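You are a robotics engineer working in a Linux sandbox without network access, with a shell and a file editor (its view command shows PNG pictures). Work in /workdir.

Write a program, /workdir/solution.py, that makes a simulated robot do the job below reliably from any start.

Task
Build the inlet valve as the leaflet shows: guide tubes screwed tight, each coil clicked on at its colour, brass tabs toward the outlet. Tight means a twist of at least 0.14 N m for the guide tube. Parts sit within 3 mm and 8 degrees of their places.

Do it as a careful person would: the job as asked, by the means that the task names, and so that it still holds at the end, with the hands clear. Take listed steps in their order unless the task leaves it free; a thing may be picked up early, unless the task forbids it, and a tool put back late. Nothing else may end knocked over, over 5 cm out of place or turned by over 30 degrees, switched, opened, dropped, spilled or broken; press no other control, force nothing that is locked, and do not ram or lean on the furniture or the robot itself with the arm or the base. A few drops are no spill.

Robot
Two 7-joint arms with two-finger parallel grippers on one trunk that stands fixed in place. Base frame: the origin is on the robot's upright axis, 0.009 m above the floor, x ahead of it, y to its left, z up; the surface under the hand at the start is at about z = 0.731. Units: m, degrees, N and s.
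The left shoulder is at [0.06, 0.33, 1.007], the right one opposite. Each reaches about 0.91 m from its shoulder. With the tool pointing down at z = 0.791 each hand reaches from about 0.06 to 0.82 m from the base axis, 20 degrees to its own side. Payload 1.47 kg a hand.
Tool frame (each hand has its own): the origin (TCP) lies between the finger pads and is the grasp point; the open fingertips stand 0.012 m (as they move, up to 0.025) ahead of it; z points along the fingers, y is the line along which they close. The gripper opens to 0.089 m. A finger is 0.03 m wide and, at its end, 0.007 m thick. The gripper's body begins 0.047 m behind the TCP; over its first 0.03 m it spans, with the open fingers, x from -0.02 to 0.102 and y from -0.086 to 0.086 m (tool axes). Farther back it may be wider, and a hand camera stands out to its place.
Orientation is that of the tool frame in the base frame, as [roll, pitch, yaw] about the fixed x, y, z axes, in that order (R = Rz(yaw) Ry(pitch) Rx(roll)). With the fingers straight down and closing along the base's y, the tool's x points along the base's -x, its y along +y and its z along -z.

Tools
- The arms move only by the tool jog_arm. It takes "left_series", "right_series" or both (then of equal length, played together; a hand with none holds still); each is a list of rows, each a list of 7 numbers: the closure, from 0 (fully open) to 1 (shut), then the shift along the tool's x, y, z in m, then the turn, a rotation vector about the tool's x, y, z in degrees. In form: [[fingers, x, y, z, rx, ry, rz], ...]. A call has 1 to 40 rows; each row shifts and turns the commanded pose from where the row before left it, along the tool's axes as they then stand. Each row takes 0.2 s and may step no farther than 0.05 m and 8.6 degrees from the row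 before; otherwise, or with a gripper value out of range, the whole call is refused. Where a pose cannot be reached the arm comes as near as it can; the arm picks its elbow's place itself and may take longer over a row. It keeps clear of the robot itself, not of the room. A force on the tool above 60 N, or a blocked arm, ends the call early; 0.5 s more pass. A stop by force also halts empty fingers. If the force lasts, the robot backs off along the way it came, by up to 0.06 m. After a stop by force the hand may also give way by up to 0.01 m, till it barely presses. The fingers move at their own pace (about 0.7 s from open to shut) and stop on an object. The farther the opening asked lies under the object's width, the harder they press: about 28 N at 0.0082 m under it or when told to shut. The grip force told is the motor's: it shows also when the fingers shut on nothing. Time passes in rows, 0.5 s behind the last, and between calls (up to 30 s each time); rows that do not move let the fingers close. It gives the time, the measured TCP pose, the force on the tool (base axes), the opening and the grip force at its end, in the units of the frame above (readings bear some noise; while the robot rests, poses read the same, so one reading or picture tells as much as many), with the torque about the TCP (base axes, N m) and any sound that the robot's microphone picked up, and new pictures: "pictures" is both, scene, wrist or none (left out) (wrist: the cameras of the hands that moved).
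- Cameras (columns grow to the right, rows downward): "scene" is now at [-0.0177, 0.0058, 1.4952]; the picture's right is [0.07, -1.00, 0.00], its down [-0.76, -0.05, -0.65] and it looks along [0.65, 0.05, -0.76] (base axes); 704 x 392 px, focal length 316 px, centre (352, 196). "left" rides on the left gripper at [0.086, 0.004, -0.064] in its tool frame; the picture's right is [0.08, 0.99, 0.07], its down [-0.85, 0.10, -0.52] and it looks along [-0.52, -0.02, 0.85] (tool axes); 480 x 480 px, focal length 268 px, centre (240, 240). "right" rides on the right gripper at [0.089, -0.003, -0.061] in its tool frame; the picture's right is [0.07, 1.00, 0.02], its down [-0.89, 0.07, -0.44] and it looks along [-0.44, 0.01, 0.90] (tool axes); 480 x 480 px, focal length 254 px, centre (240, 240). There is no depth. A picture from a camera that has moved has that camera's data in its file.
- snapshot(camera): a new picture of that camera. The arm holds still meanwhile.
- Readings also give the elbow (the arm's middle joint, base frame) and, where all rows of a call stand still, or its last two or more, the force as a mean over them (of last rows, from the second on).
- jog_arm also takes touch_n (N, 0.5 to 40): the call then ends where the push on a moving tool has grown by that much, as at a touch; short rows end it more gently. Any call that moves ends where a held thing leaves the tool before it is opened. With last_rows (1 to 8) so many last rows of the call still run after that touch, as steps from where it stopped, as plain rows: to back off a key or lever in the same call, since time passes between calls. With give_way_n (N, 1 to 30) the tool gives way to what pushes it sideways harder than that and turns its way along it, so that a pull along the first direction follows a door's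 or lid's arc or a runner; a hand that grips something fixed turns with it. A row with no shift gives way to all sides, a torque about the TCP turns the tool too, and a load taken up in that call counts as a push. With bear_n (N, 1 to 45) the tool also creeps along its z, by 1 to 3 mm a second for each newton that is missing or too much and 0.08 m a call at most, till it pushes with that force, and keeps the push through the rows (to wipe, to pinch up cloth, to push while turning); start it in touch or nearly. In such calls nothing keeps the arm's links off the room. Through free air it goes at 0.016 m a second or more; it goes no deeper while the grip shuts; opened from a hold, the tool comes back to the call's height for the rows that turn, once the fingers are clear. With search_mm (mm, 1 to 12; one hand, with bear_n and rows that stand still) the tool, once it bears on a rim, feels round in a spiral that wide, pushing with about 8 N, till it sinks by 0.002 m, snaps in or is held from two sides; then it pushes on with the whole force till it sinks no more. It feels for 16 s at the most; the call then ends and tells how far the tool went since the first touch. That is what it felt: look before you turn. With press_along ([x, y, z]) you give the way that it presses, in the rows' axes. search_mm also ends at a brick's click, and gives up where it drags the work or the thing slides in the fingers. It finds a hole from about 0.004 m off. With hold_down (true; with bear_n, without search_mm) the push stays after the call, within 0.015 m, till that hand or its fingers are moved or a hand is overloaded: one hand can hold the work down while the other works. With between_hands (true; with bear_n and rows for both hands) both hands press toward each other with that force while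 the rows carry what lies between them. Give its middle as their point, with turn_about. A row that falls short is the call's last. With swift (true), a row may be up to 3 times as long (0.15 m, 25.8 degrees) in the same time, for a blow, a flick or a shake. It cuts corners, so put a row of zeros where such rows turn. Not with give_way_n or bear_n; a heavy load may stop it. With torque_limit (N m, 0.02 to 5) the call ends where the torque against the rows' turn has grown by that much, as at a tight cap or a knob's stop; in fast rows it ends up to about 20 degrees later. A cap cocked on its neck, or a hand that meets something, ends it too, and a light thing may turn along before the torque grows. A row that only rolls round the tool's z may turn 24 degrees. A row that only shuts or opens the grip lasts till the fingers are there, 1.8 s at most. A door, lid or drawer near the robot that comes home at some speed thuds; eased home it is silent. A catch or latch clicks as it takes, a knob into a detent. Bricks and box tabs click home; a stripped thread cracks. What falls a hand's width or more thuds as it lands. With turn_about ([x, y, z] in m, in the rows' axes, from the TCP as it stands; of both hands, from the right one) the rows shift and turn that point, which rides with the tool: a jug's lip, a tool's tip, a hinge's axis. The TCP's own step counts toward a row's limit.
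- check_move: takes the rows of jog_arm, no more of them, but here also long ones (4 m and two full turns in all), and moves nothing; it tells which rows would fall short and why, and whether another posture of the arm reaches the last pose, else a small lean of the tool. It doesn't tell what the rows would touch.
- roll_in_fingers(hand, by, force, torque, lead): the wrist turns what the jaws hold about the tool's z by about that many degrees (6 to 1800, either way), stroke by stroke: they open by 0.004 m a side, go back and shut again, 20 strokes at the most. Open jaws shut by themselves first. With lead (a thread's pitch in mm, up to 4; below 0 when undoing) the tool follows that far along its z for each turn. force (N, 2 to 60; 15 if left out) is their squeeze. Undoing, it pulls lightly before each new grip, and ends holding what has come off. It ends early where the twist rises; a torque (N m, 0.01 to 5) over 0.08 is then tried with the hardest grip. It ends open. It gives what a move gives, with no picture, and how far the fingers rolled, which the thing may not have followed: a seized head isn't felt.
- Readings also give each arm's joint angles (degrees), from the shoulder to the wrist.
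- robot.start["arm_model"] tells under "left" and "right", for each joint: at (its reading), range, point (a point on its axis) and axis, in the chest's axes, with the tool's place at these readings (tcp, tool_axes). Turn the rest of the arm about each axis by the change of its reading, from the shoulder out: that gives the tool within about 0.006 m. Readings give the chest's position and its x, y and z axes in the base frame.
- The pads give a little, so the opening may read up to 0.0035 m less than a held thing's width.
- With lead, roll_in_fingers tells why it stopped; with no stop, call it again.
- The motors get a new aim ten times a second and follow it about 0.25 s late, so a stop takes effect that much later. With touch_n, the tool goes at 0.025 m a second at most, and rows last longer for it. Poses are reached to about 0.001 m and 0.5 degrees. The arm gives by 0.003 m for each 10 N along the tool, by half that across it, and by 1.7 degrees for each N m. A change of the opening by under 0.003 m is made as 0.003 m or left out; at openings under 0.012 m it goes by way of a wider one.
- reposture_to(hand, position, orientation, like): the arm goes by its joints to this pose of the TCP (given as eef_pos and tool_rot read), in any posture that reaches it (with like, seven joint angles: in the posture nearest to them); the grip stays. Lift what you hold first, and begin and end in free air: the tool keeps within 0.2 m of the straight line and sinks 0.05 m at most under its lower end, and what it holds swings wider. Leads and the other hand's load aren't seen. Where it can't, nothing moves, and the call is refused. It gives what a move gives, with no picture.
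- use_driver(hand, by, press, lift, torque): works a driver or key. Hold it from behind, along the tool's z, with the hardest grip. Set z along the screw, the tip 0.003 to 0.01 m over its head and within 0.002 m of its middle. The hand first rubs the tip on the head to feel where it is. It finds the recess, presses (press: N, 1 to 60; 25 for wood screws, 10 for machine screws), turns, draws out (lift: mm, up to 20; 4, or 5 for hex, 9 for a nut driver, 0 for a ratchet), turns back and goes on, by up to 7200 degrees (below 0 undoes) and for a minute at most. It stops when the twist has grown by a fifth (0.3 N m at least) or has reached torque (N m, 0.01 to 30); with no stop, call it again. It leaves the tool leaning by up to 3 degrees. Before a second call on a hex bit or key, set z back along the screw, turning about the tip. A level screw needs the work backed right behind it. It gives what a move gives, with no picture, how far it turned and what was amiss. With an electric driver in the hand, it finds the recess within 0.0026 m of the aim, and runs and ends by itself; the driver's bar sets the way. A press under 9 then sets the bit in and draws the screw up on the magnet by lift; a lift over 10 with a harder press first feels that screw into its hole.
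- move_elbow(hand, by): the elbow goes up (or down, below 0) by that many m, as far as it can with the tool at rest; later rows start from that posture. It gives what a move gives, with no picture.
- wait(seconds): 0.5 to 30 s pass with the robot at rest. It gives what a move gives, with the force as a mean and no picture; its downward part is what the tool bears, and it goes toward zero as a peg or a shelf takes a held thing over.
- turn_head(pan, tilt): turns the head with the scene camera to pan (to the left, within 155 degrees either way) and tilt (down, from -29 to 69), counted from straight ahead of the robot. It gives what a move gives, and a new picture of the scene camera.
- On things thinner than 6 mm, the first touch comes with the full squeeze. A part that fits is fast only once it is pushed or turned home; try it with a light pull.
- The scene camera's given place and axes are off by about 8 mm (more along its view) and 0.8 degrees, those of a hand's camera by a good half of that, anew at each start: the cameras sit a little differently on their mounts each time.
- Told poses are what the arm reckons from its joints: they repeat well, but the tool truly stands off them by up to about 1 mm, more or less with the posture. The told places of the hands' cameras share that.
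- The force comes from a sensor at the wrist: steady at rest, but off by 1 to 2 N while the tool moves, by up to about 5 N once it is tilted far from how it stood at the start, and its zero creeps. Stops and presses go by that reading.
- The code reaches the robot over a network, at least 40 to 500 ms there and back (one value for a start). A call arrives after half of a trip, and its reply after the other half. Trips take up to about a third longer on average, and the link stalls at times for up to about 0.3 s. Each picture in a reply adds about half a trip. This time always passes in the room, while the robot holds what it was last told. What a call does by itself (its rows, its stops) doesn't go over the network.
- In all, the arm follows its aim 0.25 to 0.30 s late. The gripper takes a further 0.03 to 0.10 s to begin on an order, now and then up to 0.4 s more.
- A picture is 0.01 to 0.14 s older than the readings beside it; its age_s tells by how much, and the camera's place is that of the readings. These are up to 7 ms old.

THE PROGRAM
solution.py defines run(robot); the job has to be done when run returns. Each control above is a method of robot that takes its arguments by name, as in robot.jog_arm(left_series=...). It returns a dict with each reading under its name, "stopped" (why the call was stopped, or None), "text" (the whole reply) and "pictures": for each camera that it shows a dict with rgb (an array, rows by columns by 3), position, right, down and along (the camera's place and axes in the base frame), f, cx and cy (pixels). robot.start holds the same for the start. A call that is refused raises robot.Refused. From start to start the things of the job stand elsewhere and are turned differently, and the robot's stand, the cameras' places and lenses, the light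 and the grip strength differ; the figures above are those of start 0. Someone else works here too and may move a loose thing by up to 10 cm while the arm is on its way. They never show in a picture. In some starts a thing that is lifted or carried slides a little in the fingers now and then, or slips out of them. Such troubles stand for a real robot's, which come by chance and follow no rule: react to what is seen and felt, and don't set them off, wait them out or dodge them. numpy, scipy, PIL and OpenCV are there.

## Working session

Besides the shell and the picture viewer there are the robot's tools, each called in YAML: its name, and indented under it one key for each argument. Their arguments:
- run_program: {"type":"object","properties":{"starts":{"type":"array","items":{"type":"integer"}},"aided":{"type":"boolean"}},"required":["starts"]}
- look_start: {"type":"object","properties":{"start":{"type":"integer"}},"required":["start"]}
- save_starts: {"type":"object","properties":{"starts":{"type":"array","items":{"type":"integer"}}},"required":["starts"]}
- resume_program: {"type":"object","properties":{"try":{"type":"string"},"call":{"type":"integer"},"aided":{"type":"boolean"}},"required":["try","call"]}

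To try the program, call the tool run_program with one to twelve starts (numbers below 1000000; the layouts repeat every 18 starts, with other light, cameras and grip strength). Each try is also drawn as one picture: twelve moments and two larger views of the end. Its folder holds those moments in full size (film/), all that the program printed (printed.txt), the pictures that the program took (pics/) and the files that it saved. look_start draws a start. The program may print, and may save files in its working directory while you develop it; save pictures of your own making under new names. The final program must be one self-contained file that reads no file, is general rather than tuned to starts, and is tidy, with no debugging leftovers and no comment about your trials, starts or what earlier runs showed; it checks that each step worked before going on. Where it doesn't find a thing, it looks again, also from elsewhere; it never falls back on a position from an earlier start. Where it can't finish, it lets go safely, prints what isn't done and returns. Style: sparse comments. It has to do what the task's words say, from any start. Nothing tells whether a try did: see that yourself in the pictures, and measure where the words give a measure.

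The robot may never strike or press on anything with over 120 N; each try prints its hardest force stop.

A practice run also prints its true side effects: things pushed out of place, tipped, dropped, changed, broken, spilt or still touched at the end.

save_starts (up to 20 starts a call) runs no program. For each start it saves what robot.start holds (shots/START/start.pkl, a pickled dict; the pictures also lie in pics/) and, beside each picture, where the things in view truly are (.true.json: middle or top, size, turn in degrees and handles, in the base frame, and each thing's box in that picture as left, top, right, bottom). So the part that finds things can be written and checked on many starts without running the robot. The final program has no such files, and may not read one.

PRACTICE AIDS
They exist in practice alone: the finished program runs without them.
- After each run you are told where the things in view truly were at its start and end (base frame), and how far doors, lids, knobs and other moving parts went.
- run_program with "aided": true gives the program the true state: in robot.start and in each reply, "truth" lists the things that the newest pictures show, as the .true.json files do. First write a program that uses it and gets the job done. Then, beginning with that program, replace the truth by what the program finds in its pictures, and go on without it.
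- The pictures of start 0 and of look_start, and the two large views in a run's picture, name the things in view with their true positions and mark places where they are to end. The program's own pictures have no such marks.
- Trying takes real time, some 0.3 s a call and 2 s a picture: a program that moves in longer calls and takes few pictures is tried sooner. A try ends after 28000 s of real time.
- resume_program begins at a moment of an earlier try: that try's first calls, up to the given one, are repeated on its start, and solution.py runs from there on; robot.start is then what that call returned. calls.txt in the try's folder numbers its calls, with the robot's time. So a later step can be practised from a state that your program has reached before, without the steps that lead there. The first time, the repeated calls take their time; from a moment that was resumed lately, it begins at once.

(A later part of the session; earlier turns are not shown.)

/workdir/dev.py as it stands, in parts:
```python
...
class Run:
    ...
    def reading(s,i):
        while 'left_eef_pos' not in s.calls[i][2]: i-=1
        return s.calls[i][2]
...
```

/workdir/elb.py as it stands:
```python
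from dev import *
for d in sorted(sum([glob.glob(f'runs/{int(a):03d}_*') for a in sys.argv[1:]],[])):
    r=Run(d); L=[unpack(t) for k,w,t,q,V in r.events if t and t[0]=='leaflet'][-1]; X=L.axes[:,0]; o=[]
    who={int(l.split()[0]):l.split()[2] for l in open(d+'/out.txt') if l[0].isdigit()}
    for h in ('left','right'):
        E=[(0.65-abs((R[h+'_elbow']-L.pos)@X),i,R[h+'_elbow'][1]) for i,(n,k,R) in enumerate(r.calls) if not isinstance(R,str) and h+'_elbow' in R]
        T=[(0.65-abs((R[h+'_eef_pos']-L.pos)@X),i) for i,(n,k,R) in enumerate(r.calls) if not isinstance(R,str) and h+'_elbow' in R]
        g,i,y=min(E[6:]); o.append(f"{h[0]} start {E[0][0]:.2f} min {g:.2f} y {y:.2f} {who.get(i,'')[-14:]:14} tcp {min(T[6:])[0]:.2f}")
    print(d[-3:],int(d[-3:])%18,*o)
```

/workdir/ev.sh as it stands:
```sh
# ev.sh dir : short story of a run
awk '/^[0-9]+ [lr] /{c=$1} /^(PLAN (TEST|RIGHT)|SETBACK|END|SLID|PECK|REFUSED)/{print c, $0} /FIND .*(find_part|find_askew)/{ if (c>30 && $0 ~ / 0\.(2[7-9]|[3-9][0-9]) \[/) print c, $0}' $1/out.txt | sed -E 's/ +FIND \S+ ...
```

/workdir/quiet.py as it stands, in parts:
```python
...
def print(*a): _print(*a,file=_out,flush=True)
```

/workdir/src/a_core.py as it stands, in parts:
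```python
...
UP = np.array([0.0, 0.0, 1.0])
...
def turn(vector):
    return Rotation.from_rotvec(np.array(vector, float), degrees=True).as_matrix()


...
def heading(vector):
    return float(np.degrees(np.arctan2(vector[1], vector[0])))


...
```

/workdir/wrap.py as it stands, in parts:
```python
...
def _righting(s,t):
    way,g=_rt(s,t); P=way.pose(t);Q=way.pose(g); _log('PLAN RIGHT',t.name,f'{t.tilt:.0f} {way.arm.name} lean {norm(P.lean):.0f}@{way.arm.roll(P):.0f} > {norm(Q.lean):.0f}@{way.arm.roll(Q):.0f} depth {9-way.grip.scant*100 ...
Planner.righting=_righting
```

```bash
cd /workdir && for s in 136 124 133 138; do echo == $s; bash ev.sh runs/026_start$s 110 | grep -E "PLAN R|SETBACK|END|REFUSED|SLID" | sed -E 's/ dT.*//; s/PLAN RIGHT //; s/SETBACK //' | uniq -f1 | head -24; done; grep -c -E "leant|blocked" runs/026*/out.txt; grep -h -B1 tuck runs/026_start136/out.txt | grep -E "^[0-9]" | head -8 | cut -c1-200
```

```text
== 136
54 END OK filter 0
69 blue coil 180 right lean 55@0 > 35@20 depth 9 spin 0 -> 90
87 blue coil 91 right lean 55@20 > 35@19 depth 9 spin 0 -> 1
111 END OK blue coil 2
126 guide tube 109 right lean 55@-1 > 35@-0 depth 9 spin 0 -> 19
146 set_down.go stopped in row 10 (right hand): the held thing left the tool
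184 END OK guide tube 2
247 pick the filter is not in the fingers
299 END OK filter 2
353 diaphragm 110 left lean 55@-28 > 35@0 depth 6 spin 0 -> 20
359 SLID diaphragm 6.0
416 END OK diaphragm 1
465 plunger 90 right lean 0@5 > 0@0 depth 6 spin 0 -> 90
469 stand_up.pick the fingers met something beside the plunger
513 plunger 90 right lean 0@6 > 0@0 depth 6 spin 0 -> 90
516 stand_up.pick the fingers met something beside the plunger
562 plunger 90 right lean 0@7 > 0@0 depth 6 spin 0 -> 90
565 stand_up.pick the fingers met something beside the plunger
611 plunger 90 right lean 0@11 > 0@0 depth 6 spin 0 -> 90
615 stand_up.pick the fingers met something beside the plunger
662 plunger 90 right lean 0@6 > 0@0 depth 6 spin 0 -> 90
665 stand_up.pick the fingers met something beside the plunger
711 plunger 90 right lean 0@18 > 0@0 depth 6 spin 0 -> 90
715 stand_up.pick the fingers met something beside the plunger
== 124
34 pick the filter is not where it was
41 pick the fingers met something beside the filter
83 END OK filter 5
98 red coil 54 right lean 19@-0 > 35@19 depth 9 spin 0 -> 0
122 END OK red coil 1
179 END OK guide tube 0
237 stand_up.righting no way to stand the filter up
523 END BAD filter
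== 133
36 pick the filter is not between the fingers
50 END OK filter 0
65 red coil 91 right lean 0@13 > 0@79 depth 9 spin 0 -> 91
82 red coil 90 left lean 55@-25 > 35@1 depth 9 spin 0 -> 0
110 END OK red coil 2
126 guide tube 109 right lean 55@-0 > 35@-0 depth 9 spin 0 -> 19
152 END OK guide tube 1
175 END OK filter 0
191 diaphragm 109 right lean 0@35 > 0@81 depth 6 spin 0 -> 109
208 diaphragm 110 left lean 55@-26 > 35@0 depth 6 spin 0 -> 20
235 END OK diaphragm 2
349 END BAD plunger
== 138
55 END OK filter 0
68 END OK blue coil 0
85 guide tube 109 right lean 19@-4 > 19@-63 depth 6 spin 15 -> 109
88 stand_up.pick the fingers met something beside the guide tube
95 guide tube 109 right lean 19@-4 > 19@-63 depth 6 spin 15 -> 109
98 stand_up.pick the fingers met something beside the guide tube
105 guide tube 109 right lean 16@-5 > 16@-62 depth 9 spin 15 -> 109
108 stand_up.pick the fingers met something beside the guide tube
115 guide tube 109 right lean 16@-5 > 16@-62 depth 9 spin 15 -> 109
118 stand_up.pick the fingers met something beside the guide tube
125 guide tube 109 right lean 16@-5 > 16@-62 depth 9 spin 15 -> 109
128 stand_up.pick the fingers met something beside the guide tube
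135 guide tube 109 right lean 16@-5 > 16@-62 depth 9 spin 15 -> 109
138 stand_up.pick the fingers met something beside the guide tube
145 guide tube 109 right lean 16@-5 > 16@-62 depth 9 spin 15 -> 109
148 stand_up.pick the fingers met something beside the guide tube
148 END BAD guide tube
runs/026_start124/out.txt:0
runs/026_start133/out.txt:0
runs/026_start136/out.txt:0
runs/026_start138/out.txt:0
12 l recover.calibrate.look.tuck_elbow 43.9 [582.0 65.3 844.8] j [4 21 22 122 -24 15 18] F [-0.2 -0.3 -0.1] Tz 0.06 w 59.9 0.1 left hand out of reach, approached as far as the arm can: row 1
14 l recover.calibrate.look.tuck_elbow 51.4 [649.8 66.6 835.6] j [18 42 8 78 -6 60 -59] F [-0.3 0.2 0.1] Tz 0.01 w 40.0 0.1 left hand out of reach, approached as far as the arm can: row 1
21 r recover.calibrate.look.tuck_elbow 91.1 [649.1 2.3 835.8] j [23 50 11 66 -9 65 -58] F [0.1 0.0 -0.1] Tz 0.01 w 40.0 0.1 right hand out of reach, approached as far as the arm can: row 1
84 r stand_up.scan.look.tuck_elbow 380.7 [483.1 36.7 906.7] j [55 21 -16 101 7 60 98] F [0.4 -0.7 -0.6] Tz -0.01 w 88.8 0.0 right hand out of reach, approached as far as the arm can: row 1
166 r search.scan.look.tuck_elbow 705.4 [502.5 17.6 906.1] j [9 24 34 100 -15 61 -93] F [0.4 -0.6 -0.8] Tz 0.0 w 88.8 0.0 right hand out of reach, approached as far as the arm can: row 1
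178 l search.scan.look.go 776.2 [637.3 392.9 905.4] j [-32 27 31 95 -16 62 10] F [-0.6 -0.5 -0.2] Tz -0.01 w 88.4 0.1
179 l search.scan.look.tuck_elbow 777.6 [637.4 392.9 905.5] j [-23 25 20 95 -10 61 6] F [-0.6 -0.5 -0.1] Tz -0.02 w 88.4 0.1 left hand out of reach, approached as far as the arm can: row 1
181 l search.scan.look.tuck_elbow 787.6 [670.6 426.0 906.6] j [-27 34 24 83 -15 66 -94] F [-0.5 -0.6 -0.2] Tz -0.01 w 88.4 0.0 left hand out of reach, approached as far as the arm can: row 1
```

```bash
cd /workdir && cat > v1.py <<'E'
from dev import *
r=Run(26,136); n=0
for i,(nm,k,R) in enumerate(r.calls):
    if nm=='move_elbow' and n<12:
        h=k['hand']; P=r.reading(i-1); n+=1; s=1 if h=='left' else -1; sh=np.array([.06,.33*s,1.007])
        f=lambda R: s*(R[h+'_elbow']-sh)@turn(UP*heading(R[h+'_eef_pos']-sh))[:,1]
        print(i,'%.3f -> %.3f'%(f(P),f(R)),(np.array(R[h+'_eef_pos'])-P[h+'_eef_pos'])*1000,round(R[h+'_elbow'][2]-P[h+'_elbow'][2],3))
print([l for l in r.calls[179][2]['text'].split('\n') if not l.startswith(('left_','right_','chest','head'))])
E
python v1.py; python elb.py 26; grep -E "plunger" runs/026_start136/out.txt | head -14 | cut -c1-150; grep -c unfold runs/026*/out.txt
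```

```text
12 0.042 -> 0.042 [0.1 0.  0.1] 0.0
14 0.068 -> 0.016 [0. 0. 0.] 0.013
21 0.043 -> 0.020 [ 0.2  0.4 -0.3] 0.005
84 -0.132 -> -0.024 [ 0.7 -0.3  0. ] 0.042
166 0.074 -> 0.053 [-0.1  0.4  0.4] 0.006
179 0.052 -> 0.032 [0.1 0.  0.1] 0.004
181 0.060 -> 0.043 [0.1 0.1 0.1] 0.005
190 0.106 -> 0.032 [-0.1 -0.5  0.3] 0.025
196 0.086 -> 0.042 [0.1 0.3 0.2] 0.014
209 0.044 -> 0.023 [-0.2 -0.3 -0.4] 0.004
227 0.041 -> 0.012 [0.2 0.1 0.4] 0.005
229 0.040 -> 0.040 [-0.1  0.   0. ] 0.0
['t: 777.6', 'left hand out of reach, approached as far as the arm can: row 1']
124 16 l start 0.31 min 0.33 y 0.47 h.scan.look.go tcp 0.26 r start 0.19 min 0.14 y -0.36 h.scan.look.go tcp 0.14
133 7 l start 0.44 min 0.39 y 0.30 go             tcp 0.31 r start 0.06 min 0.18 y -0.41 r.scan.look.go tcp 0.15
136 10 l start 0.48 min 0.32 y 0.45 h.scan.look.go tcp 0.28 r start 0.08 min 0.11 y -0.44 go             tcp 0.21
138 12 l start 0.25 min 0.36 y 0.33 te.use.park.go tcp 0.33 r start 0.12 min 0.22 y -0.39 r.scan.look.go tcp 0.25
    FIT recover.scan.take_stock.account_for.find_part plunger d [0.0 -0.2 0.0] [0.0 0.0 0.0] 0.43 0.43 
    SUP recover.scan.take_stock.account_for.find_part.present plunger 0.43 [651.8 -215.6 750.1] dT [-0.2 -0.6 0.1]
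    FIT recover.scan.take_stock.account_for.find_part plunger d [0.0 -0.2 0.0] [0.0 0.0 0.0] 0.43 0.43 
    FIND recover.scan.take_stock.account_for.find_part plunger 0.19 [650.5 -176.8 750.1] tilt 0 s 0.999 dT [-1.5 38.2 0.1] 0.4s
    FIT recover.scan.take_stock.account_for.find_part plunger d [1.0 0.7 0.0] [0.0 0.0 0.0] 0.14 0.18 
    SUP recover.scan.take_stock.account_for.find_part.present plunger 0.18 [656.0 388.2 750.1] dT [17.0 -4.8 0.1]
    FIND recover.scan.take_stock.account_for.find_part plunger 0.49 [639.2 392.6 750.1] tilt 0 s 0.999 dT [0.2 -0.4 0.1] 0.2s
    FIND recover.scan.take_stock.account_for.find_part plunger 0.27 [754.4 363.0 754.6] tilt 89 s 0.999 dT [113.9 -16.1 -9.2] 1.2s
    FIT recover.scan.take_stock.confirm plunger d [-0.2 0.2 0.0] [0.0 0.0 0.0] 0.45 0.45 
    SUP recover.scan.take_stock.confirm plunger 0.45 [651.6 -215.4 750.1] dT [-0.4 -0.4 0.1]
    FIT recover.scan.take_stock.confirm plunger d [0.3 0.1 0.0] [0.0 0.0 0.0] 0.51 0.52 
    SUP recover.scan.take_stock.confirm plunger 0.52 [651.9 -215.3 750.1] dT [-0.1 -0.3 0.1]
    FIT stand_up.scan.take_stock.confirm plunger d [-0.3 -0.0 0.0] [0.0 0.0 0.0] 0.47 0.51 
    SUP stand_up.scan.take_stock.confirm plunger 0.51 [651.6 -215.3 750.1] dT [-0.4 -0.3 0.1]
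runs/026_start124/out.txt:2
runs/026_start133/out.txt:3
runs/026_start136/out.txt:2
runs/026_start138/out.txt:2
```

```bash
cd /workdir && wc -l src/*.py && cat src/*.py wrap.py > solution.py && cat src/a_core.py src/b_parts.py
```

```text
  198 src/a_core.py
  119 src/b_parts.py
  195 src/c_see.py
  165 src/d_arm.py
  185 src/e_bench.py
  186 src/f_plan.py
  455 src/g_job.py
 1503 total
"""Builds the inlet valve: filter screens, diaphragms, plungers, guide tubes, coils."""
from contextlib import suppress
from dataclasses import dataclass, field, replace
from functools import lru_cache
from itertools import product

import cv2
import numpy as np
from numpy.linalg import norm
from scipy.spatial.transform import Rotation

UP = np.array([0.0, 0.0, 1.0])
MM = 0.001
SIDES = (-1, 1)


class Setback(Exception):
    """A step failed; it can be tried again after a fresh look."""


def turn(vector):
    return Rotation.from_rotvec(np.array(vector, float), degrees=True).as_matrix()


def turn_vector(matrix):
    return Rotation.from_matrix(matrix).as_rotvec(degrees=True)


def wrap(angle, period=360):
    return (angle + period / 2) % period - period / 2


def heading(vector):
    return float(np.degrees(np.arctan2(vector[1], vector[0])))


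def level(point, z):
    return np.array([point[0], point[1], z])


def apart(a, b):
    return norm((a - b)[..., :2], axis=-1)


def disc(centre, radius, step):
    steps = np.arange(-round(radius / step), round(radius / step) + 1) * step
    points = np.stack(np.meshgrid(steps, steps, 0), -1).reshape(-1, 3)
    return centre + points[norm(points, axis=1) <= radius + step / 2]


# ---- Shapes, in mm: edges are rows of a point and a tangent, solids hide them ----

def circle(z, r, x=0.0, y=0.0):
    a = np.linspace(0, 2 * np.pi, int(np.clip(5 * r, 28, 72)), endpoint=False)
    c, s = np.cos(a), np.sin(a)
    return np.stack([x + r * c, y + r * s, z + 0 * a, -s, c, 0 * a], 1)


def line(a, b, gap=1.5):
    a, way = np.array(a, float), np.subtract(b, a)
    count = max(int(norm(way) / gap), 2)
    along = np.arange(1, count)[:, None] / count
    return np.hstack([a + along * way, 0 * along + way / norm(way)])


def frame(x0, x1, y0, y1, z, gap=1.5):
    corners = [(x0, y0, z), (x1, y0, z), (x1, y1, z), (x0, y1, z)]
    return np.vstack([line(corners[i - 1], corners[i], gap) for i in range(4)])


def cage(x0, x1, y0, y1, z0, z1):
    posts = [line((x, y, z0), (x, y, z1)) for x in (x0, x1) for y in (y0, y1)]
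    return np.vstack([frame(x0, x1, y0, y1, z0), frame(x0, x1, y0, y1, z1), *posts])


def slab(start, way, low, high):
    way = np.where(np.abs(way) < 1e-9, 1e-9, way)
    a, b = (low - start) / way, (high - start) / way
    return np.minimum(a, b), np.maximum(a, b)


def chord(start, way, r):
    a = (way ** 2).sum(1) + 1e-12
    b = (start * way).sum(1)
    half = np.sqrt(np.maximum(b * b - a * ((start ** 2).sum(1) - r * r), 0))
    return (-b - half) / a, (-b + half) / a


@dataclass(eq=False)
class Shape:
    name: str
    edges: list = ()
    rounds: list = ()  # x, y, z0, z1, radius, bore
    blocks: list = ()  # x0, x1, y0, y1, z0, z1
    flanks: list = ()  # z0, z1, radius of a cylinder's outline
    spots: list = ()  # points that show its colour
    period: int = 0  # the turn after which it looks the same; 0 if round

    def __post_init__(self):
        self.edges = np.vstack([np.zeros((0, 6)), *self.edges])
        self.blocks = np.array(self.blocks, float)
        self.hulls = [np.vstack([circle(z, r, x, y)[::2, :3] for z in (z0, z1)]) for x, y, z0, z1, r, _ in self.rounds]
        self.hulls += [np.array(list(product(*block.reshape(3, 2)))) for block in self.blocks]
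        self.corners = np.vstack([self.edges[:, :3], *self.hulls])
        self.height = self.corners[:, 2].max()
        self.radius = norm(self.corners[:, :2], axis=1).max()

    def edges_from(self, eye):
        edges = [self.edges]
        for z0, z1, r in self.flanks:
            if norm(eye[:2]) > 1.5 * r:
                spread = np.arccos(r / norm(eye[:2]))
                for a in np.arctan2(eye[1], eye[0]) + np.array([-spread, spread]):
                    x, y = r * np.cos(a), r * np.sin(a)
                    edges.append(line((x, y, z0), (x, y, z1)))
        return np.vstack(edges)

    def hides(self, points, eye, skin=0.25):
        way = eye - points
        hidden = np.zeros(len(points), bool)
        for x, y, z0, z1, r, bore in self.rounds:
            near, far = slab(points[:, 2], way[:, 2], z0 + skin, z1 - skin)
            enter, leave = chord(points[:, :2] - (x, y), way[:, :2], r - skin)
            near, far = np.maximum(np.maximum(near, enter), 0), np.minimum(np.minimum(far, leave), 1)
            enter, leave = chord(points[:, :2] - (x, y), way[:, :2], bore and bore + skin)
            hidden |= (near < far) & ((near < enter) | (far > leave))
        for block in self.blocks:
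            near, far = slab(points, way, block[::2] + skin, block[1::2] - skin)
            hidden |= np.maximum(near.max(1), 0) < np.minimum(far.min(1), 1)
        return hidden

    def distance(self, points):
        gaps = []
        for x, y, z0, z1, r, _ in self.rounds:
            gaps.append(np.stack([norm(points[:, :2] - (x, y), axis=1) - r,
                                  np.maximum(z0 - points[:, 2], points[:, 2] - z1)], 1))
        gaps += [np.maximum(block[::2] - points, points - block[1::2]) for block in self.blocks]
        return np.min([norm(np.maximum(g, 0), axis=1) + np.minimum(g.max(1), 0) for g in gaps], 0)


@dataclass(eq=False)
class Thing:
    shape: Shape
    pos: np.ndarray
    axes: np.ndarray = field(default_factory=lambda: np.eye(3))
    size: float = 1.0
    colour: str = ''

    @property
    def name(self):
        return f'{self.colour} {self.shape.name}'.strip()

    @property
    def middle(self):
        return self.world(UP * self.shape.height / 2)

    @property
    def top(self):
        return self.world(self.shape.corners)[:, 2].max()

    @property
    def tilt(self):
        return np.degrees(np.arccos(np.clip(self.axes[2, 2], -1, 1)))

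    @property
    def fallen(self):
        return self.tilt > 40

    def world(self, points):
        return self.pos + np.asarray(points, float) @ self.axes.T * (self.size * MM)

    def local(self, points):
        return (points - self.pos) @ np.linalg.inv(self.axes.T) / (self.size * MM)

    def hides(self, points, eye, skin=0.25):
        return self.shape.hides(self.local(points), self.local(eye), skin)

    def distance(self, points):
        return self.shape.distance(self.local(np.atleast_2d(points))) * self.size * MM

    def shifted(self, shift):
        return replace(self, pos=self.pos + shift)

    def spun(self, angle):
        return replace(self, axes=self.axes @ turn(UP * angle))

    def resting(self, rotation=np.eye(3)):
        """Turned by that rotation and laid on the origin."""
        thing = replace(self, axes=rotation @ self.axes)
        return thing.shifted(-level(thing.middle, thing.world(self.shape.corners)[:, 2].min()))

    def moved(self, change, axes=np.eye(3)):
        """change: shift in mm and turn in degrees along the given axes, then growth in percent."""
        return replace(self, pos=self.pos + axes @ change[:3] * MM, axes=turn(axes @ change[3:6]) @ self.axes,
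                       size=self.size * (1 + change[6] / 100))

    def become(self, other):
        self.pos, self.axes, self.size = other.pos, other.axes, other.size


# ---- The valve and its parts; their common scale is measured at each start ----

@dataclass(eq=False)
class Part(Shape):
    colours: tuple = ('', '')
    width: float = 0  # between the jaws
    squeeze: float = 0  # how far the jaws are driven under that width
    hold: float = 0  # height of the fingertips over its foot
    spins: tuple = (0,)  # headings of the tool on it
    seat: tuple = ()  # y and z of its foot on the valve
    rest: float = 0  # how much higher it stands until it is screwed or clicked
    entry: float = 0  # how far it goes down after it first meets the valve
    stopover: float = 8  # the cost of setting it down on the way
    contrast: float = 1  # how well its edges show
    falls: tuple = ()  # spin and tilt of the ways it can lie
    waist: float = 0  # where it is taken then, from its foot


TRACK, BOSS, INLET, PLATE = 39, 22, -36, 10.4
TRAY_FLOOR, HOLDER = 3.8, -45


def valve_shape():
    edges, rounds = [], []
    blocks = [(-85, 85, -70, 70, 0, PLATE), (-40, 40, 11, 33, 0, 28), (-9, 9, 30, 70, 0, 27)]
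    for x in (-TRACK, TRACK):
        for y, floor, top, outer, inner in ((BOSS, 40, 47, 18.55, 13.2), (INLET, 25, 35.1, 13.55, 9.9)):
            edges += [circle(top, outer, x, y), circle(top, inner, x, y)]
            rounds += [(x, y, 0, floor, outer, 0), (x, y, 0, top, outer, inner)]
        edges.append(frame(x - 21.75, x + 21.75, -66.7, -53.2, PLATE, 2))
        blocks.append((x - 9, x + 9, INLET, BOSS, 0, 24))
    return Shape('valve body', edges, rounds, blocks, period=360)


def tray_shape():
    holder = (-8.9, 8.9, HOLDER - 8.9, HOLDER + 8.9, TRAY_FLOOR, 13.7)
    edges, blocks = [cage(*holder), frame(-5, 5, HOLDER - 5, HOLDER + 5, 13.7)], [holder]
    for s, (x, y) in product(SIDES, ((99.9, 89.9), (97.3, 87.3))):
        edges += [line((-88, s * y, 13.5), (88, s * y, 13.5), 4), line((s * x, -78, 13.5), (s * x, 78, 13.5), 4)]
    for s in SIDES:
        blocks += [(-100, 100, *sorted((s * 86, s * 90)), 0, 13.5), (*sorted((s * 96, s * 100)), -90, 90, 0, 13.5)]
    return Shape('tray', edges, blocks=blocks, period=360)


VALVE, TRAY = valve_shape(), tray_shape()
LEAFLET = Shape('leaflet', [frame(-200, 200, 0, 283, 0, 8)], blocks=[(-200, 200, 0, 283, -60, 0)], period=360)

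FILTER = Part(
    'filter screen', [circle(10, 9.5), circle(1.5, 9.3), circle(0, 7.7), cage(-6.7, 6.7, -1.75, 1.75, 10, 23.8)],
    [(0, 0, 0, 2, 7.7, 0), (0, 0, 1.5, 10, 9.5, 0)], [(-6.7, 6.7, -1.75, 1.75, 9, 23.8)], [(2, 10, 9.5)],
    [(x, 0, z) for x in (-3, 0, 3) for z in (16, 20)], 180, ('green', 'green'),
    width=4, squeeze=4, hold=12.5, seat=(INLET, 25), entry=10,
    falls=((90, 118), (0, 101), *product(range(0, 180, 30), [90])), waist=4)
DIAPHRAGM = Part(
    'diaphragm', [circle(0.5, 12.6), circle(2.5, 12.6), circle(2.5, 7.65), circle(19.1, 7.65), circle(19.1, 4.75)],
    [(0, 0, 0, 2.5, 12.6, 0), (0, 0, 0, 7, 7.65, 0), (0, 0, 0, 19.1, 7.65, 4.75)], [], [(2.5, 19, 7.65)],
    circle(2, 10.3)[::4, :3], 0, ('black', 'black'),
    width=15, squeeze=8, hold=9.5, seat=(BOSS, 40), entry=7, falls=[(0, 107)], waist=12)
PLUNGER = Part(
    'plunger', [circle(28, 3.33), circle(0, 3.33)], [(0, 0, 0, 26.5, 4.4, 0)], [], [(1.5, 26.5, 4.4)],
    width=9, squeeze=4, hold=15, seat=(BOSS, 48.8), entry=10.3, stopover=25, contrast=0.6,
    falls=[(0, 90)], waist=19)
TUBE = Part(
    'guide tube', [circle(0.4, 22.8), circle(12, 22.8), circle(12, 11.4), circle(21.8, 11.4), circle(55.9, 6)],
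    [(0, 0, 0, 12, 22.8, 0), (0, 0, 0, 21.8, 11.4, 0), (0, 0, 0, 54, 7.5, 0)], [],
    [(0, 12, 22.8), (12, 22, 11.4), (22, 54, 7.5)],
    [*circle(8, 16)[::12, :3], (0, 0, 30), (0, 0, 40), (0, 0, 50)], 0, ('grey', 'grey'),
    width=22.8, squeeze=6, hold=14.5, seat=(BOSS, 41), entry=29.5, rest=4.8, falls=((0, 110), (0, 90)), waist=35)
COIL = Part(
    'coil', [cage(-15.8, 15.8, -15.8, 15.8, 0.4, 29.9), circle(29.9, 7.95), cage(-10.8, 10.8, 15.8, 21.9, 16, 27.5),
             frame(2.2, 8.8, 21.9, 31.1, 22.2), frame(-8.8, -2.2, 21.9, 31.1, 22.2)],
    [], [(-15.8, 15.8, -15.8, 15.8, 0, 29.9), (-10.8, 10.8, 0, 21.9, 16, 27.5),
         (2.2, 8.8, 21, 31.1, 21.5, 22.4), (-8.8, -2.2, 21, 31.1, 21.5, 22.4)], [],
    list(product((-12, 12), (-12, 12), (6, 26))), 360, ('red', 'blue'),
    width=32, squeeze=10, hold=12, spins=(90, 270), seat=(BOSS, 63), entry=33, rest=1.3,
    falls=((0, 90), (90, 90), (180, 90), (270, 55), (90, 180)), waist=12)
STEPS = (FILTER, DIAPHRAGM, PLUNGER, TUBE, COIL)


# ---- The hand ----

FULL_OPENING = 0.089
FINGER_STEPS = ((0, 17, 7), (17, 38, 11), (38, 50, 20), (50, 60, 30), (60, 72, 40))
HAND_BODY = ((-20, 20, -50, 50, -77, -47), (20, 104, -30, 30, -100, -46),
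             (-45, 45, -55, 55, -160, -77), (-60, 60, -60, 60, -300, -160), (-125, -60, -60, 60, -300, -200))


def fingertip(opening):
    """How far the fingertips stand ahead of the TCP."""
    return np.sqrt(0.055 ** 2 - (opening / 2 - 0.009) ** 2) - 0.030


def fingers(opening):
    gap, tip = opening / 2 / MM, fingertip(opening) / MM
    return Shape('fingers', blocks=[(-16, 16, *sorted((s * gap, s * (gap + thick))), tip - high, tip - low)
                                    for s in SIDES for low, high, thick in FINGER_STEPS])


def finger_outline(opening):
    gap, tip, edges = opening / 2 / MM, fingertip(opening) / MM - 1.9, []
    for s in SIDES:
        pad, back = (-14.3, s * gap, tip + 0.9), (15.8, s * (gap + 6.8), tip)
        edges += [line(pad, np.add(pad, (28.6, 0, 0))), line(pad, np.add(pad, (0, 0, -30))),
                  line(back, np.add(back, (0, -s * 5, 0)), 0.7), line(back, np.add(back, (0, 0, -13)), 1)]
    return Shape('fingers', edges)


@lru_cache(None)
def hand_points(*openings):
    """Points on the hand at these openings, in m in the tool's frame."""
    points = []
    for block in np.vstack([HAND_BODY, *(fingers(opening).blocks for opening in openings)]):
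        gap = 3.5 if block[4] > -5 else 9 if block[5] > -60 else 30
        ticks = [np.linspace(low, high, int((high - low) / gap) + 2) for low, high in block.reshape(3, 2)]
        grid = np.array(list(product(*ticks)))
        points.append(grid[(grid[:, 2] == block[5]) | np.isin(grid[:, 0], block[:2])])
    return np.vstack(points) * MM
```

```bash
cd /workdir && cat src/c_see.py src/d_arm.py
```

```text
# ---- Pictures ----

ON_FLOOR = (5, 5, 0, 0, 0, 10, 0)
SURE = 0.35


def sample(image, pixels, method=cv2.INTER_LINEAR):
    if not pixels.size:
        return np.zeros(pixels.shape[:2] + image.shape[2:], image.dtype)
    if len(pixels) > 30000:
        return np.concatenate([sample(image, half, method) for half in np.array_split(pixels, 2)])
    return cv2.remap(image, np.clip(pixels - 0.5, -9, 9999).astype(np.float32), None, method)


class View:
    def __init__(self, picture, error=np.zeros(6), hand=None):
        self.rgb = picture['rgb'].astype(np.float32)
        self.told = (np.array(picture['position']), np.array([picture[k] for k in ('right', 'down', 'along')]).T)
        self.focal, self.centre = picture['f'], np.array([picture['cx'], picture['cy']])
        self.correct(error)
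        self.hand = hand
        self.free = self.clear_of([hand] if hand else [])
        smooth = cv2.GaussianBlur(self.rgb, (0, 0), 0.6)
        self.dx, self.dy = (cv2.Sobel(smooth, -1, *order) / 8 for order in ((1, 0), (0, 1)))
        xx, yy, xy = (self.dx ** 2).sum(2), (self.dy ** 2).sum(2), (self.dx * self.dy).sum(2)
        self.grain = max(float(np.sqrt(np.percentile(xx + yy, 40))), 0.5)
        self.slopes = np.dstack([xx - yy, 2 * xy]) * (self.free / (xx + yy + (3 * self.grain) ** 2))[..., None]

    def correct(self, error):
        """error: how the camera sits off its told place, in mm and degrees along its own axes."""
        eye, axes = self.told
        self.eye, self.axes = eye + axes @ error[:3] * MM, axes @ turn(error[3:6])

    def project(self, points):
        local = (points - self.eye) @ self.axes
        return self.centre + self.focal * local[..., :2] / np.maximum(local[..., 2:], 1e-3)

    def clear_of(self, things):
        mask = np.ones(self.rgb.shape[:2], np.uint8)
        for thing in things:
            for corners in map(thing.world, thing.shape.hulls):
                if ((corners - self.eye) @ self.axes[:, 2] > 0.01).all():
                    cv2.fillConvexPoly(mask, cv2.convexHull(self.project(corners).astype(np.int32)), 0)
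        return cv2.erode(mask, np.ones((3, 3))).astype(np.float32)

    @lru_cache(24)
    def tint(self, colour):
        rgb = cv2.GaussianBlur(self.rgb, (0, 0), 0.8) + 8
        light = np.percentile(rgb[::4, ::4], 65, axis=(0, 1))
        r, g, b = np.moveaxis(rgb / np.sqrt(light * light.mean()), 2, 0)
        return {'red': r > 1.5 * np.maximum(g, b), 'blue': (b > 1.35 * r) & (b > 1.1 * g),
                'green': (g > 1.15 * r) & (g > 1.1 * b), 'black': r + g + b < 1.35,
                'grey': (r + g + b < 2.7) & (r < 1.5 * b) & (b < 1.5 * r), '': r > 0}[colour].astype(np.float32)

    def shows(self, points, others=()):
        pixels = self.project(points)
        seen = (np.abs(pixels - self.centre) < self.centre - 4).all(1) & (sample(self.free, pixels[None])[0] > 0.9)
        for other in others:
            seen &= ~other.hides(points, self.eye)
        return seen

    def outline(self, thing, others=(), most=1000):
        """The thing's unhidden edge points in its own frame, with their normals in the picture."""
        eye = thing.local(self.eye)
        edges = thing.shape.edges_from(eye)
        edges = edges[np.argsort(np.arange(len(edges)) * 0.618 % 1)[:most]]
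        edges = edges[~thing.shape.hides(edges[:, :3], eye)]
        if others is not None:
            edges = edges[self.shows(thing.world(edges[:, :3]), others)]
        points = edges[:, :3]
        way = self.project(thing.world(points + 0.1 * edges[:, 3:])) - self.project(thing.world(points))
        return points, way[:, ::-1] * (1, -1) / (norm(way, axis=1, keepdims=True) + 1e-12)

    def match(self, thing, others, reach):
        """For each outline point the likeliest edge along its normal, and how far to trust it."""
        points, normals = self.outline(thing, others)
        pixels, steps = self.project(thing.world(points)), np.arange(-reach - 1, reach + 1.01, 0.5)
        path = pixels[:, None] + normals[:, None] * steps[:, None]
        dx, dy = sample(self.dx, path, cv2.INTER_CUBIC), sample(self.dy, path, cv2.INTER_CUBIC)
        nx, ny = normals[:, :1, None], normals[:, 1:, None]
        across, along = norm(dx * nx + dy * ny, axis=2), norm(dx * ny - dy * nx, axis=2)
        before, middle, after = across[:, :-2], across[:, 1:-1], across[:, 2:]
        trust = middle ** 2 / (middle ** 2 + 9 * along[:, 1:-1] ** 2 + (3 * self.grain) ** 2)
        trust *= (middle >= before) & (middle > after)
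        best = np.arange(len(path)), (trust * middle ** 0.3 * np.exp(-(steps[1:-1] / reach) ** 2)).argmax(1)
        bend = np.minimum(before[best] + after[best] - 2 * middle[best], -1e-6)
        offset = steps[1:-1][best[1]] + np.clip(0.25 * (before[best] - after[best]) / bend, -0.5, 0.5)
        return points, normals, pixels + normals * offset[:, None], trust[best]

    def misfit(self, thing, match):
        points, normals, found, _ = match
        return ((self.project(thing.world(points)) - found) * normals).sum(1)

    def hits(self, thing, others):
        """The thing's outline points, and how clearly the picture has an edge at each."""
        match = self.match(thing, others, 1.5)
        return thing.world(match[0]), match[3] * np.exp(-self.misfit(thing, match) ** 2 / 1.5)


def solve(scene, x, spread, matches, slack):
    """One robust Gauss-Newton step; scene(x) yields a view, a thing and what may hide it."""
    def misfit(values):
        return np.concatenate([view.misfit(thing, match) for (view, thing, _), match in zip(scene(values), matches)])

    free = np.flatnonzero(spread)
    prior, trust = np.array(spread, float)[free] ** -2, np.concatenate([match[3] for match in matches])
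    start, step = misfit(x), np.zeros(len(x))
    slope = np.stack([(misfit(x + 0.02 * unit) - start) / 0.02 for unit in np.eye(len(x))[free]], 1)
    for _ in range(8):
        weight = 3 * trust / (1 + ((start + slope @ step[free]) / slack) ** 2) ** 2
        step[free] = -np.linalg.solve(slope.T * weight @ slope + np.diag(prior),
                                      slope.T @ (weight * start) + prior * x[free])
    return x + step


def adjust(scene, x, spread, reaches):
    for reach in reaches:
        matches = [view.match(thing, others, reach) for view, thing, others in scene(x)]
        x = solve(scene, x, spread, matches, reach / 2)
    return x


def fit(thing, views, others=(), spread=ON_FLOOR, reaches=(3, 2, 1.5), axes=np.eye(3)):
    def scene(x):
        return [(view, thing.moved(x, axes), others) for view in views]

    return thing.moved(adjust(scene, np.zeros(7), spread, reaches), axes)


def support(thing, views, others=()):
    """How well the pictures bear the thing out, from 0 to 1."""
    hits, tints = [np.zeros(10)], [np.ones(1)]
    for view in views:
        hits.append(view.hits(thing, others)[1])
        if thing.colour:
            spots = thing.world(thing.shape.spots)
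            tints += list(sample(view.tint(thing.colour), view.project(spots[None, view.shows(spots, others)])))
    return np.concatenate(hits).mean() * min(1, 0.3 + 1.2 * np.concatenate(tints).mean())


def seen_through(thing, views, others):
    """How clearly the edges show that the thing ought to hide."""
    hidden = [np.zeros(1)]
    for view, other in product(views, others):
        points, hits = view.hits(other, [third for third in others if third is not other])
        hidden.append(hits[thing.hides(points, view.eye, skin=1)])
    return np.concatenate(hidden).mean()


def present(thing, views, others):
    return support(thing, views, others) > max(SURE * thing.shape.contrast, seen_through(thing, views, others))


def guesses(stances, views, places, others):
    """The best place in each tile for each stance, by how the picture's edges run along the outline."""
    model = stances[0]
    masks = [view.clear_of(others) * view.free for view in views]
    slopes = [view.slopes * mask[..., None] for view, mask in zip(views, masks)]
    tints = [view.tint(model.colour) * mask for view, mask in zip(views, masks)]
    nearby = [sample(cv2.dilate(tint, np.ones((25, 25))), view.project(places[:, None] + model.middle))
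              for view, tint in zip(views, tints)]
    places = places[np.mean(nearby, (0, 2)) > 0.3]
    cells = np.floor((places - places.min(0, initial=9))[:, :2] / np.clip(2 * model.shape.radius * MM, 0.045, 0.14)) @ (1, 999)
    for cell in np.unique(cells):
        tile = places[cells == cell]
        for stance in stances:
            left = tile
            if model.colour:
                spots = left[:, None] + stance.world(model.shape.spots)
                left = left[np.mean([sample(t, v.project(spots)) for v, t in zip(views, tints)], (0, 2)) > 0.3]
                if not len(left):
                    continue
            outlines = [view.outline(stance.shifted(left.mean(0)), None, 120) for view in views]
            for count, keep in ((max(24 // len(views), 10), len(left) // 12 + 8), (120, 1)):
                score = 0
                for view, slope, (points, normals) in zip(views, slopes, outlines):
                    nx, ny = normals[:count].T
                    seen = sample(slope, view.project(left[:, None] + stance.world(points[:count])))
                    score += (seen[..., 0] @ (nx * nx - ny * ny) + seen[..., 1] @ (2 * nx * ny)) / max(len(nx), 1)
                left = left[np.argsort(-score)[:keep]]
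            yield score.max(), stance.shifted(left[0])


def find(stances, views, places, others=(), spread=ON_FLOOR):
    """The best fit and its support. A stance is the thing as it would stand on the origin."""
    ranked = sorted(guesses(stances, views, places, others), key=lambda guess: -guess[0])
    fits = [fit(thing, views, others, spread, (4, 3, 2, 1.5)) for _, thing in ranked[:5]]
    return max([(None, 0), *((thing, support(thing, views, others)) for thing in fits)], key=lambda pair: pair[1])


def headings(thing, step):
    return [replace(thing, pos=turn(UP * yaw) @ thing.pos, axes=turn(UP * yaw) @ thing.axes)
            for yaw in np.arange(0, 360 if thing.fallen else thing.shape.period or 1, step)]


# ---- Arms ----

STRETCH_LIMIT, ROLL_LIMIT, CROSSING_LIMIT = 0.637, 150, 0.16
LEAN_LIMIT, OUTWARD_LEAN_LIMIT = 35, 55


@dataclass
class Pose:
    """A tool pose: the heading of the camera's side, not wrapped, and the lean off straight down."""
    pos: np.ndarray
    psi: float
    lean: np.ndarray = field(default_factory=lambda: np.zeros(3))

    @property
    def axes(self):
        return turn(self.lean) @ turn(UP * self.psi) * (1, -1, -1)

    def shifted(self, shift):
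        return Pose(self.pos + shift, self.psi, self.lean)

    def at_height(self, z):
        return Pose(level(self.pos, z), self.psi, self.lean)

    def swung(self, angle, pivot):
        swing = turn(UP * angle)
        return Pose(pivot + swing @ (self.pos - pivot), self.psi + angle, swing @ self.lean)

    def toward(self, other, share):
        return Pose(self.pos + (other.pos - self.pos) * share, self.psi + (other.psi - self.psi) * share,
                    self.lean + (other.lean - self.lean) * share)


class Arm:
    def __init__(self, robot, name):
        self.robot, self.name, self.side = robot, name, 1 if name == 'left' else -1
        start = robot.start
        self.shoulder = start['chest position'] + np.array(start['arm_model'][name]['point'][0]) @ start['chest axes']
        self.home = Pose(np.array([0.54, self.side * 0.33, 0.96]), self.side * 15)
        self.camera_error, self.offset = np.zeros(6), np.zeros(3)
        self.opening, self.heard, self.zero = FULL_OPENING, '', np.zeros((2, 3))
        self.read(start)
        self.aim = self.pose

    def read(self, reply):
        def reading(key):
            return np.array(reply[f'{self.name}_{key}'])

        self.reply, self.stopped = reply, reply.get('stopped') or ''
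        self.heard += str(reply.get('heard', ''))
        self.joints, self.width, self.grip = reading('joint angles'), reading('grip_width'), reading('grasp_force')
        self.elbow = reading('elbow')
        self.force, self.torque = [reading('contact_force'), reading('torque')] - self.zero
        axes = Rotation.from_euler('xyz', reading('tool_rot'), degrees=True).as_matrix()
        self.pose = self.pose_of(reading('eef_pos') + self.offset, axes, self.side * self.joints[6])

    def tare(self):
        self.zero = self.zero + [self.force, self.torque]

    def twist(self, pivot):
        return (self.torque + np.cross(self.pose.pos - pivot, self.force))[2]

    def bearing(self, point):
        return heading(point - self.shoulder)

    def pose_of(self, pos, axes, roll=0):
        hinge, near = np.cross(axes[:, 2], UP), self.bearing(pos) + roll
        lean = hinge / max(norm(hinge), 1e-9) * np.degrees(np.arctan2(norm(hinge), -axes[2, 2]))
        return Pose(pos, near + wrap(heading(turn(-lean) @ axes[:, 0]) - near), lean)

    def roll(self, pose):
        return pose.psi - self.bearing(pose.pos)

    def stretch(self, pose):
        """From the shoulder to the wrist, which lies behind and beside the tool."""
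        down = pose.axes[:, 2]
        way = pose.pos - 0.247 * down - self.shoulder
        return np.hypot(way @ down, norm(np.cross(way, down)) - 0.076)

    def reaches(self, pose):
        roll = abs(self.roll(pose))
        outward = roll < 45 and abs(wrap(heading(pose.axes[:, 2]) - self.bearing(pose.pos))) < 35
        return (roll <= ROLL_LIMIT and norm(pose.lean) < (OUTWARD_LEAN_LIMIT if outward else LEAN_LIMIT) + 1
                and 0.28 <= self.stretch(pose) <= STRETCH_LIMIT and self.side * pose.pos[1] >= -CROSSING_LIMIT)

    def drawn_in(self, pose):
        while self.stretch(pose) > STRETCH_LIMIT:
            pose = pose.shifted(turn(UP * self.bearing(pose.pos)) @ (-0.002, 0, 0))
        return pose

    def jog(self, *targets, opening=None, rest=0, step=0.04, swing=8, **options):
        """Goes through the targets; False if it was stopped on the way."""
        if opening is not None:
            self.opening = float(np.clip(opening, 0, FULL_OPENING))
        path = [self.aim]
        for target in targets:
            last = path[-1]
            turned = abs(target.psi - last.psi) + norm(target.lean - last.lean)
            count = int(max(norm(target.pos - last.pos) / step, turned / swing)) + 1
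            path += [last.toward(target, (i + 1) / count) for i in range(count)]
        path += path[-1:] * max(rest, not targets)
        pictures = options.pop('pictures', None)
        while len(path) > 1:
            rows = [[1 - self.opening / FULL_OPENING, *((b.pos - a.pos) @ a.axes).tolist(),
                     *turn_vector(a.axes.T @ b.axes).tolist()] for a, b in zip(path, path[1:41])]
            path = path[len(rows):]
            if pictures and len(path) == 1:
                options['pictures'] = pictures
            self.read(self.robot.jog_arm(**{f'{self.name}_series': rows}, **options))
            self.aim = self.pose if self.stopped else path[0]
            if self.stopped:
                return False
        return True

    def go(self, *targets, within=0.0015, **options):
        """Moves through free air and settles at the last target."""
        goal = targets[-1]
        for _ in range(3):
            if not self.jog(*targets, rest=4, **options):
                raise Setback(self.stopped)
            off, askew = np.abs(self.pose.pos - goal.pos).max(), norm(turn_vector(goal.axes.T @ self.pose.axes))
            if off < within and askew < 0.7:
                return
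            self.aim, targets = self.pose if askew >= 0.7 else replace(goal, pos=self.pose.pos), [goal]
        if off > 0.004 or askew > 2:
            raise Setback(f'the {self.name} arm falls short')

    def feel(self, z, force, step=0.001, **options):
        """Straight up or down to that height; True if it met something."""
        goal = self.aim.at_height(z)
        if self.jog(goal, step=step, touch_n=force, **options):
            return False
        if 'force' not in self.stopped:
            raise Setback(self.stopped)
        self.aim = goal.at_height(self.pose.pos[2])
        return True

    def travel(self, goal, height, **options):
        over = [self.drawn_in(pose.at_height(max(height, pose.pos[2]))) for pose in (self.aim, goal)]
        self.tuck_elbow()
        self.go(*over, goal, **options)

    def tuck_elbow(self):
        """The elbow drifts sideways as the wrist rolls; this brings it back over the line to the tool."""
        outward = self.side * (self.elbow - self.shoulder) @ turn(UP * self.bearing(self.pose.pos))[:, 1]
        if not -0.1 < outward < 0.04 and norm(self.pose.lean) < LEAN_LIMIT - 1:
            with suppress(self.robot.Refused):
                self.read(self.robot.move_elbow(hand=self.name, by=0.15))
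                self.aim = self.pose

    def unfold(self, goal):
        """To the goal by the joints, with the elbow up."""
        like = [-self.side * self.bearing(goal.pos), 10, 0, 110, 0, 60, self.side * self.roll(goal)]
        angles = Rotation.from_matrix(goal.axes).as_euler('xyz', degrees=True)
        with suppress(self.robot.Refused):
            self.read(self.robot.reposture_to(hand=self.name, position=goal.pos.tolist(),
                                              orientation=angles.tolist(), like=[float(a) for a in like]))
            self.aim = self.pose

    def view(self):
        """The hand camera's picture; the arm must be at rest."""
        pictures = self.reply.pop('pictures', None) or self.robot.snapshot(camera=self.name)['pictures']
        picture = dict(pictures[self.name], position=pictures[self.name]['position'] + self.offset)
        return View(picture, self.camera_error, Thing(fingers(self.width), self.pose.pos, self.pose.axes))
```

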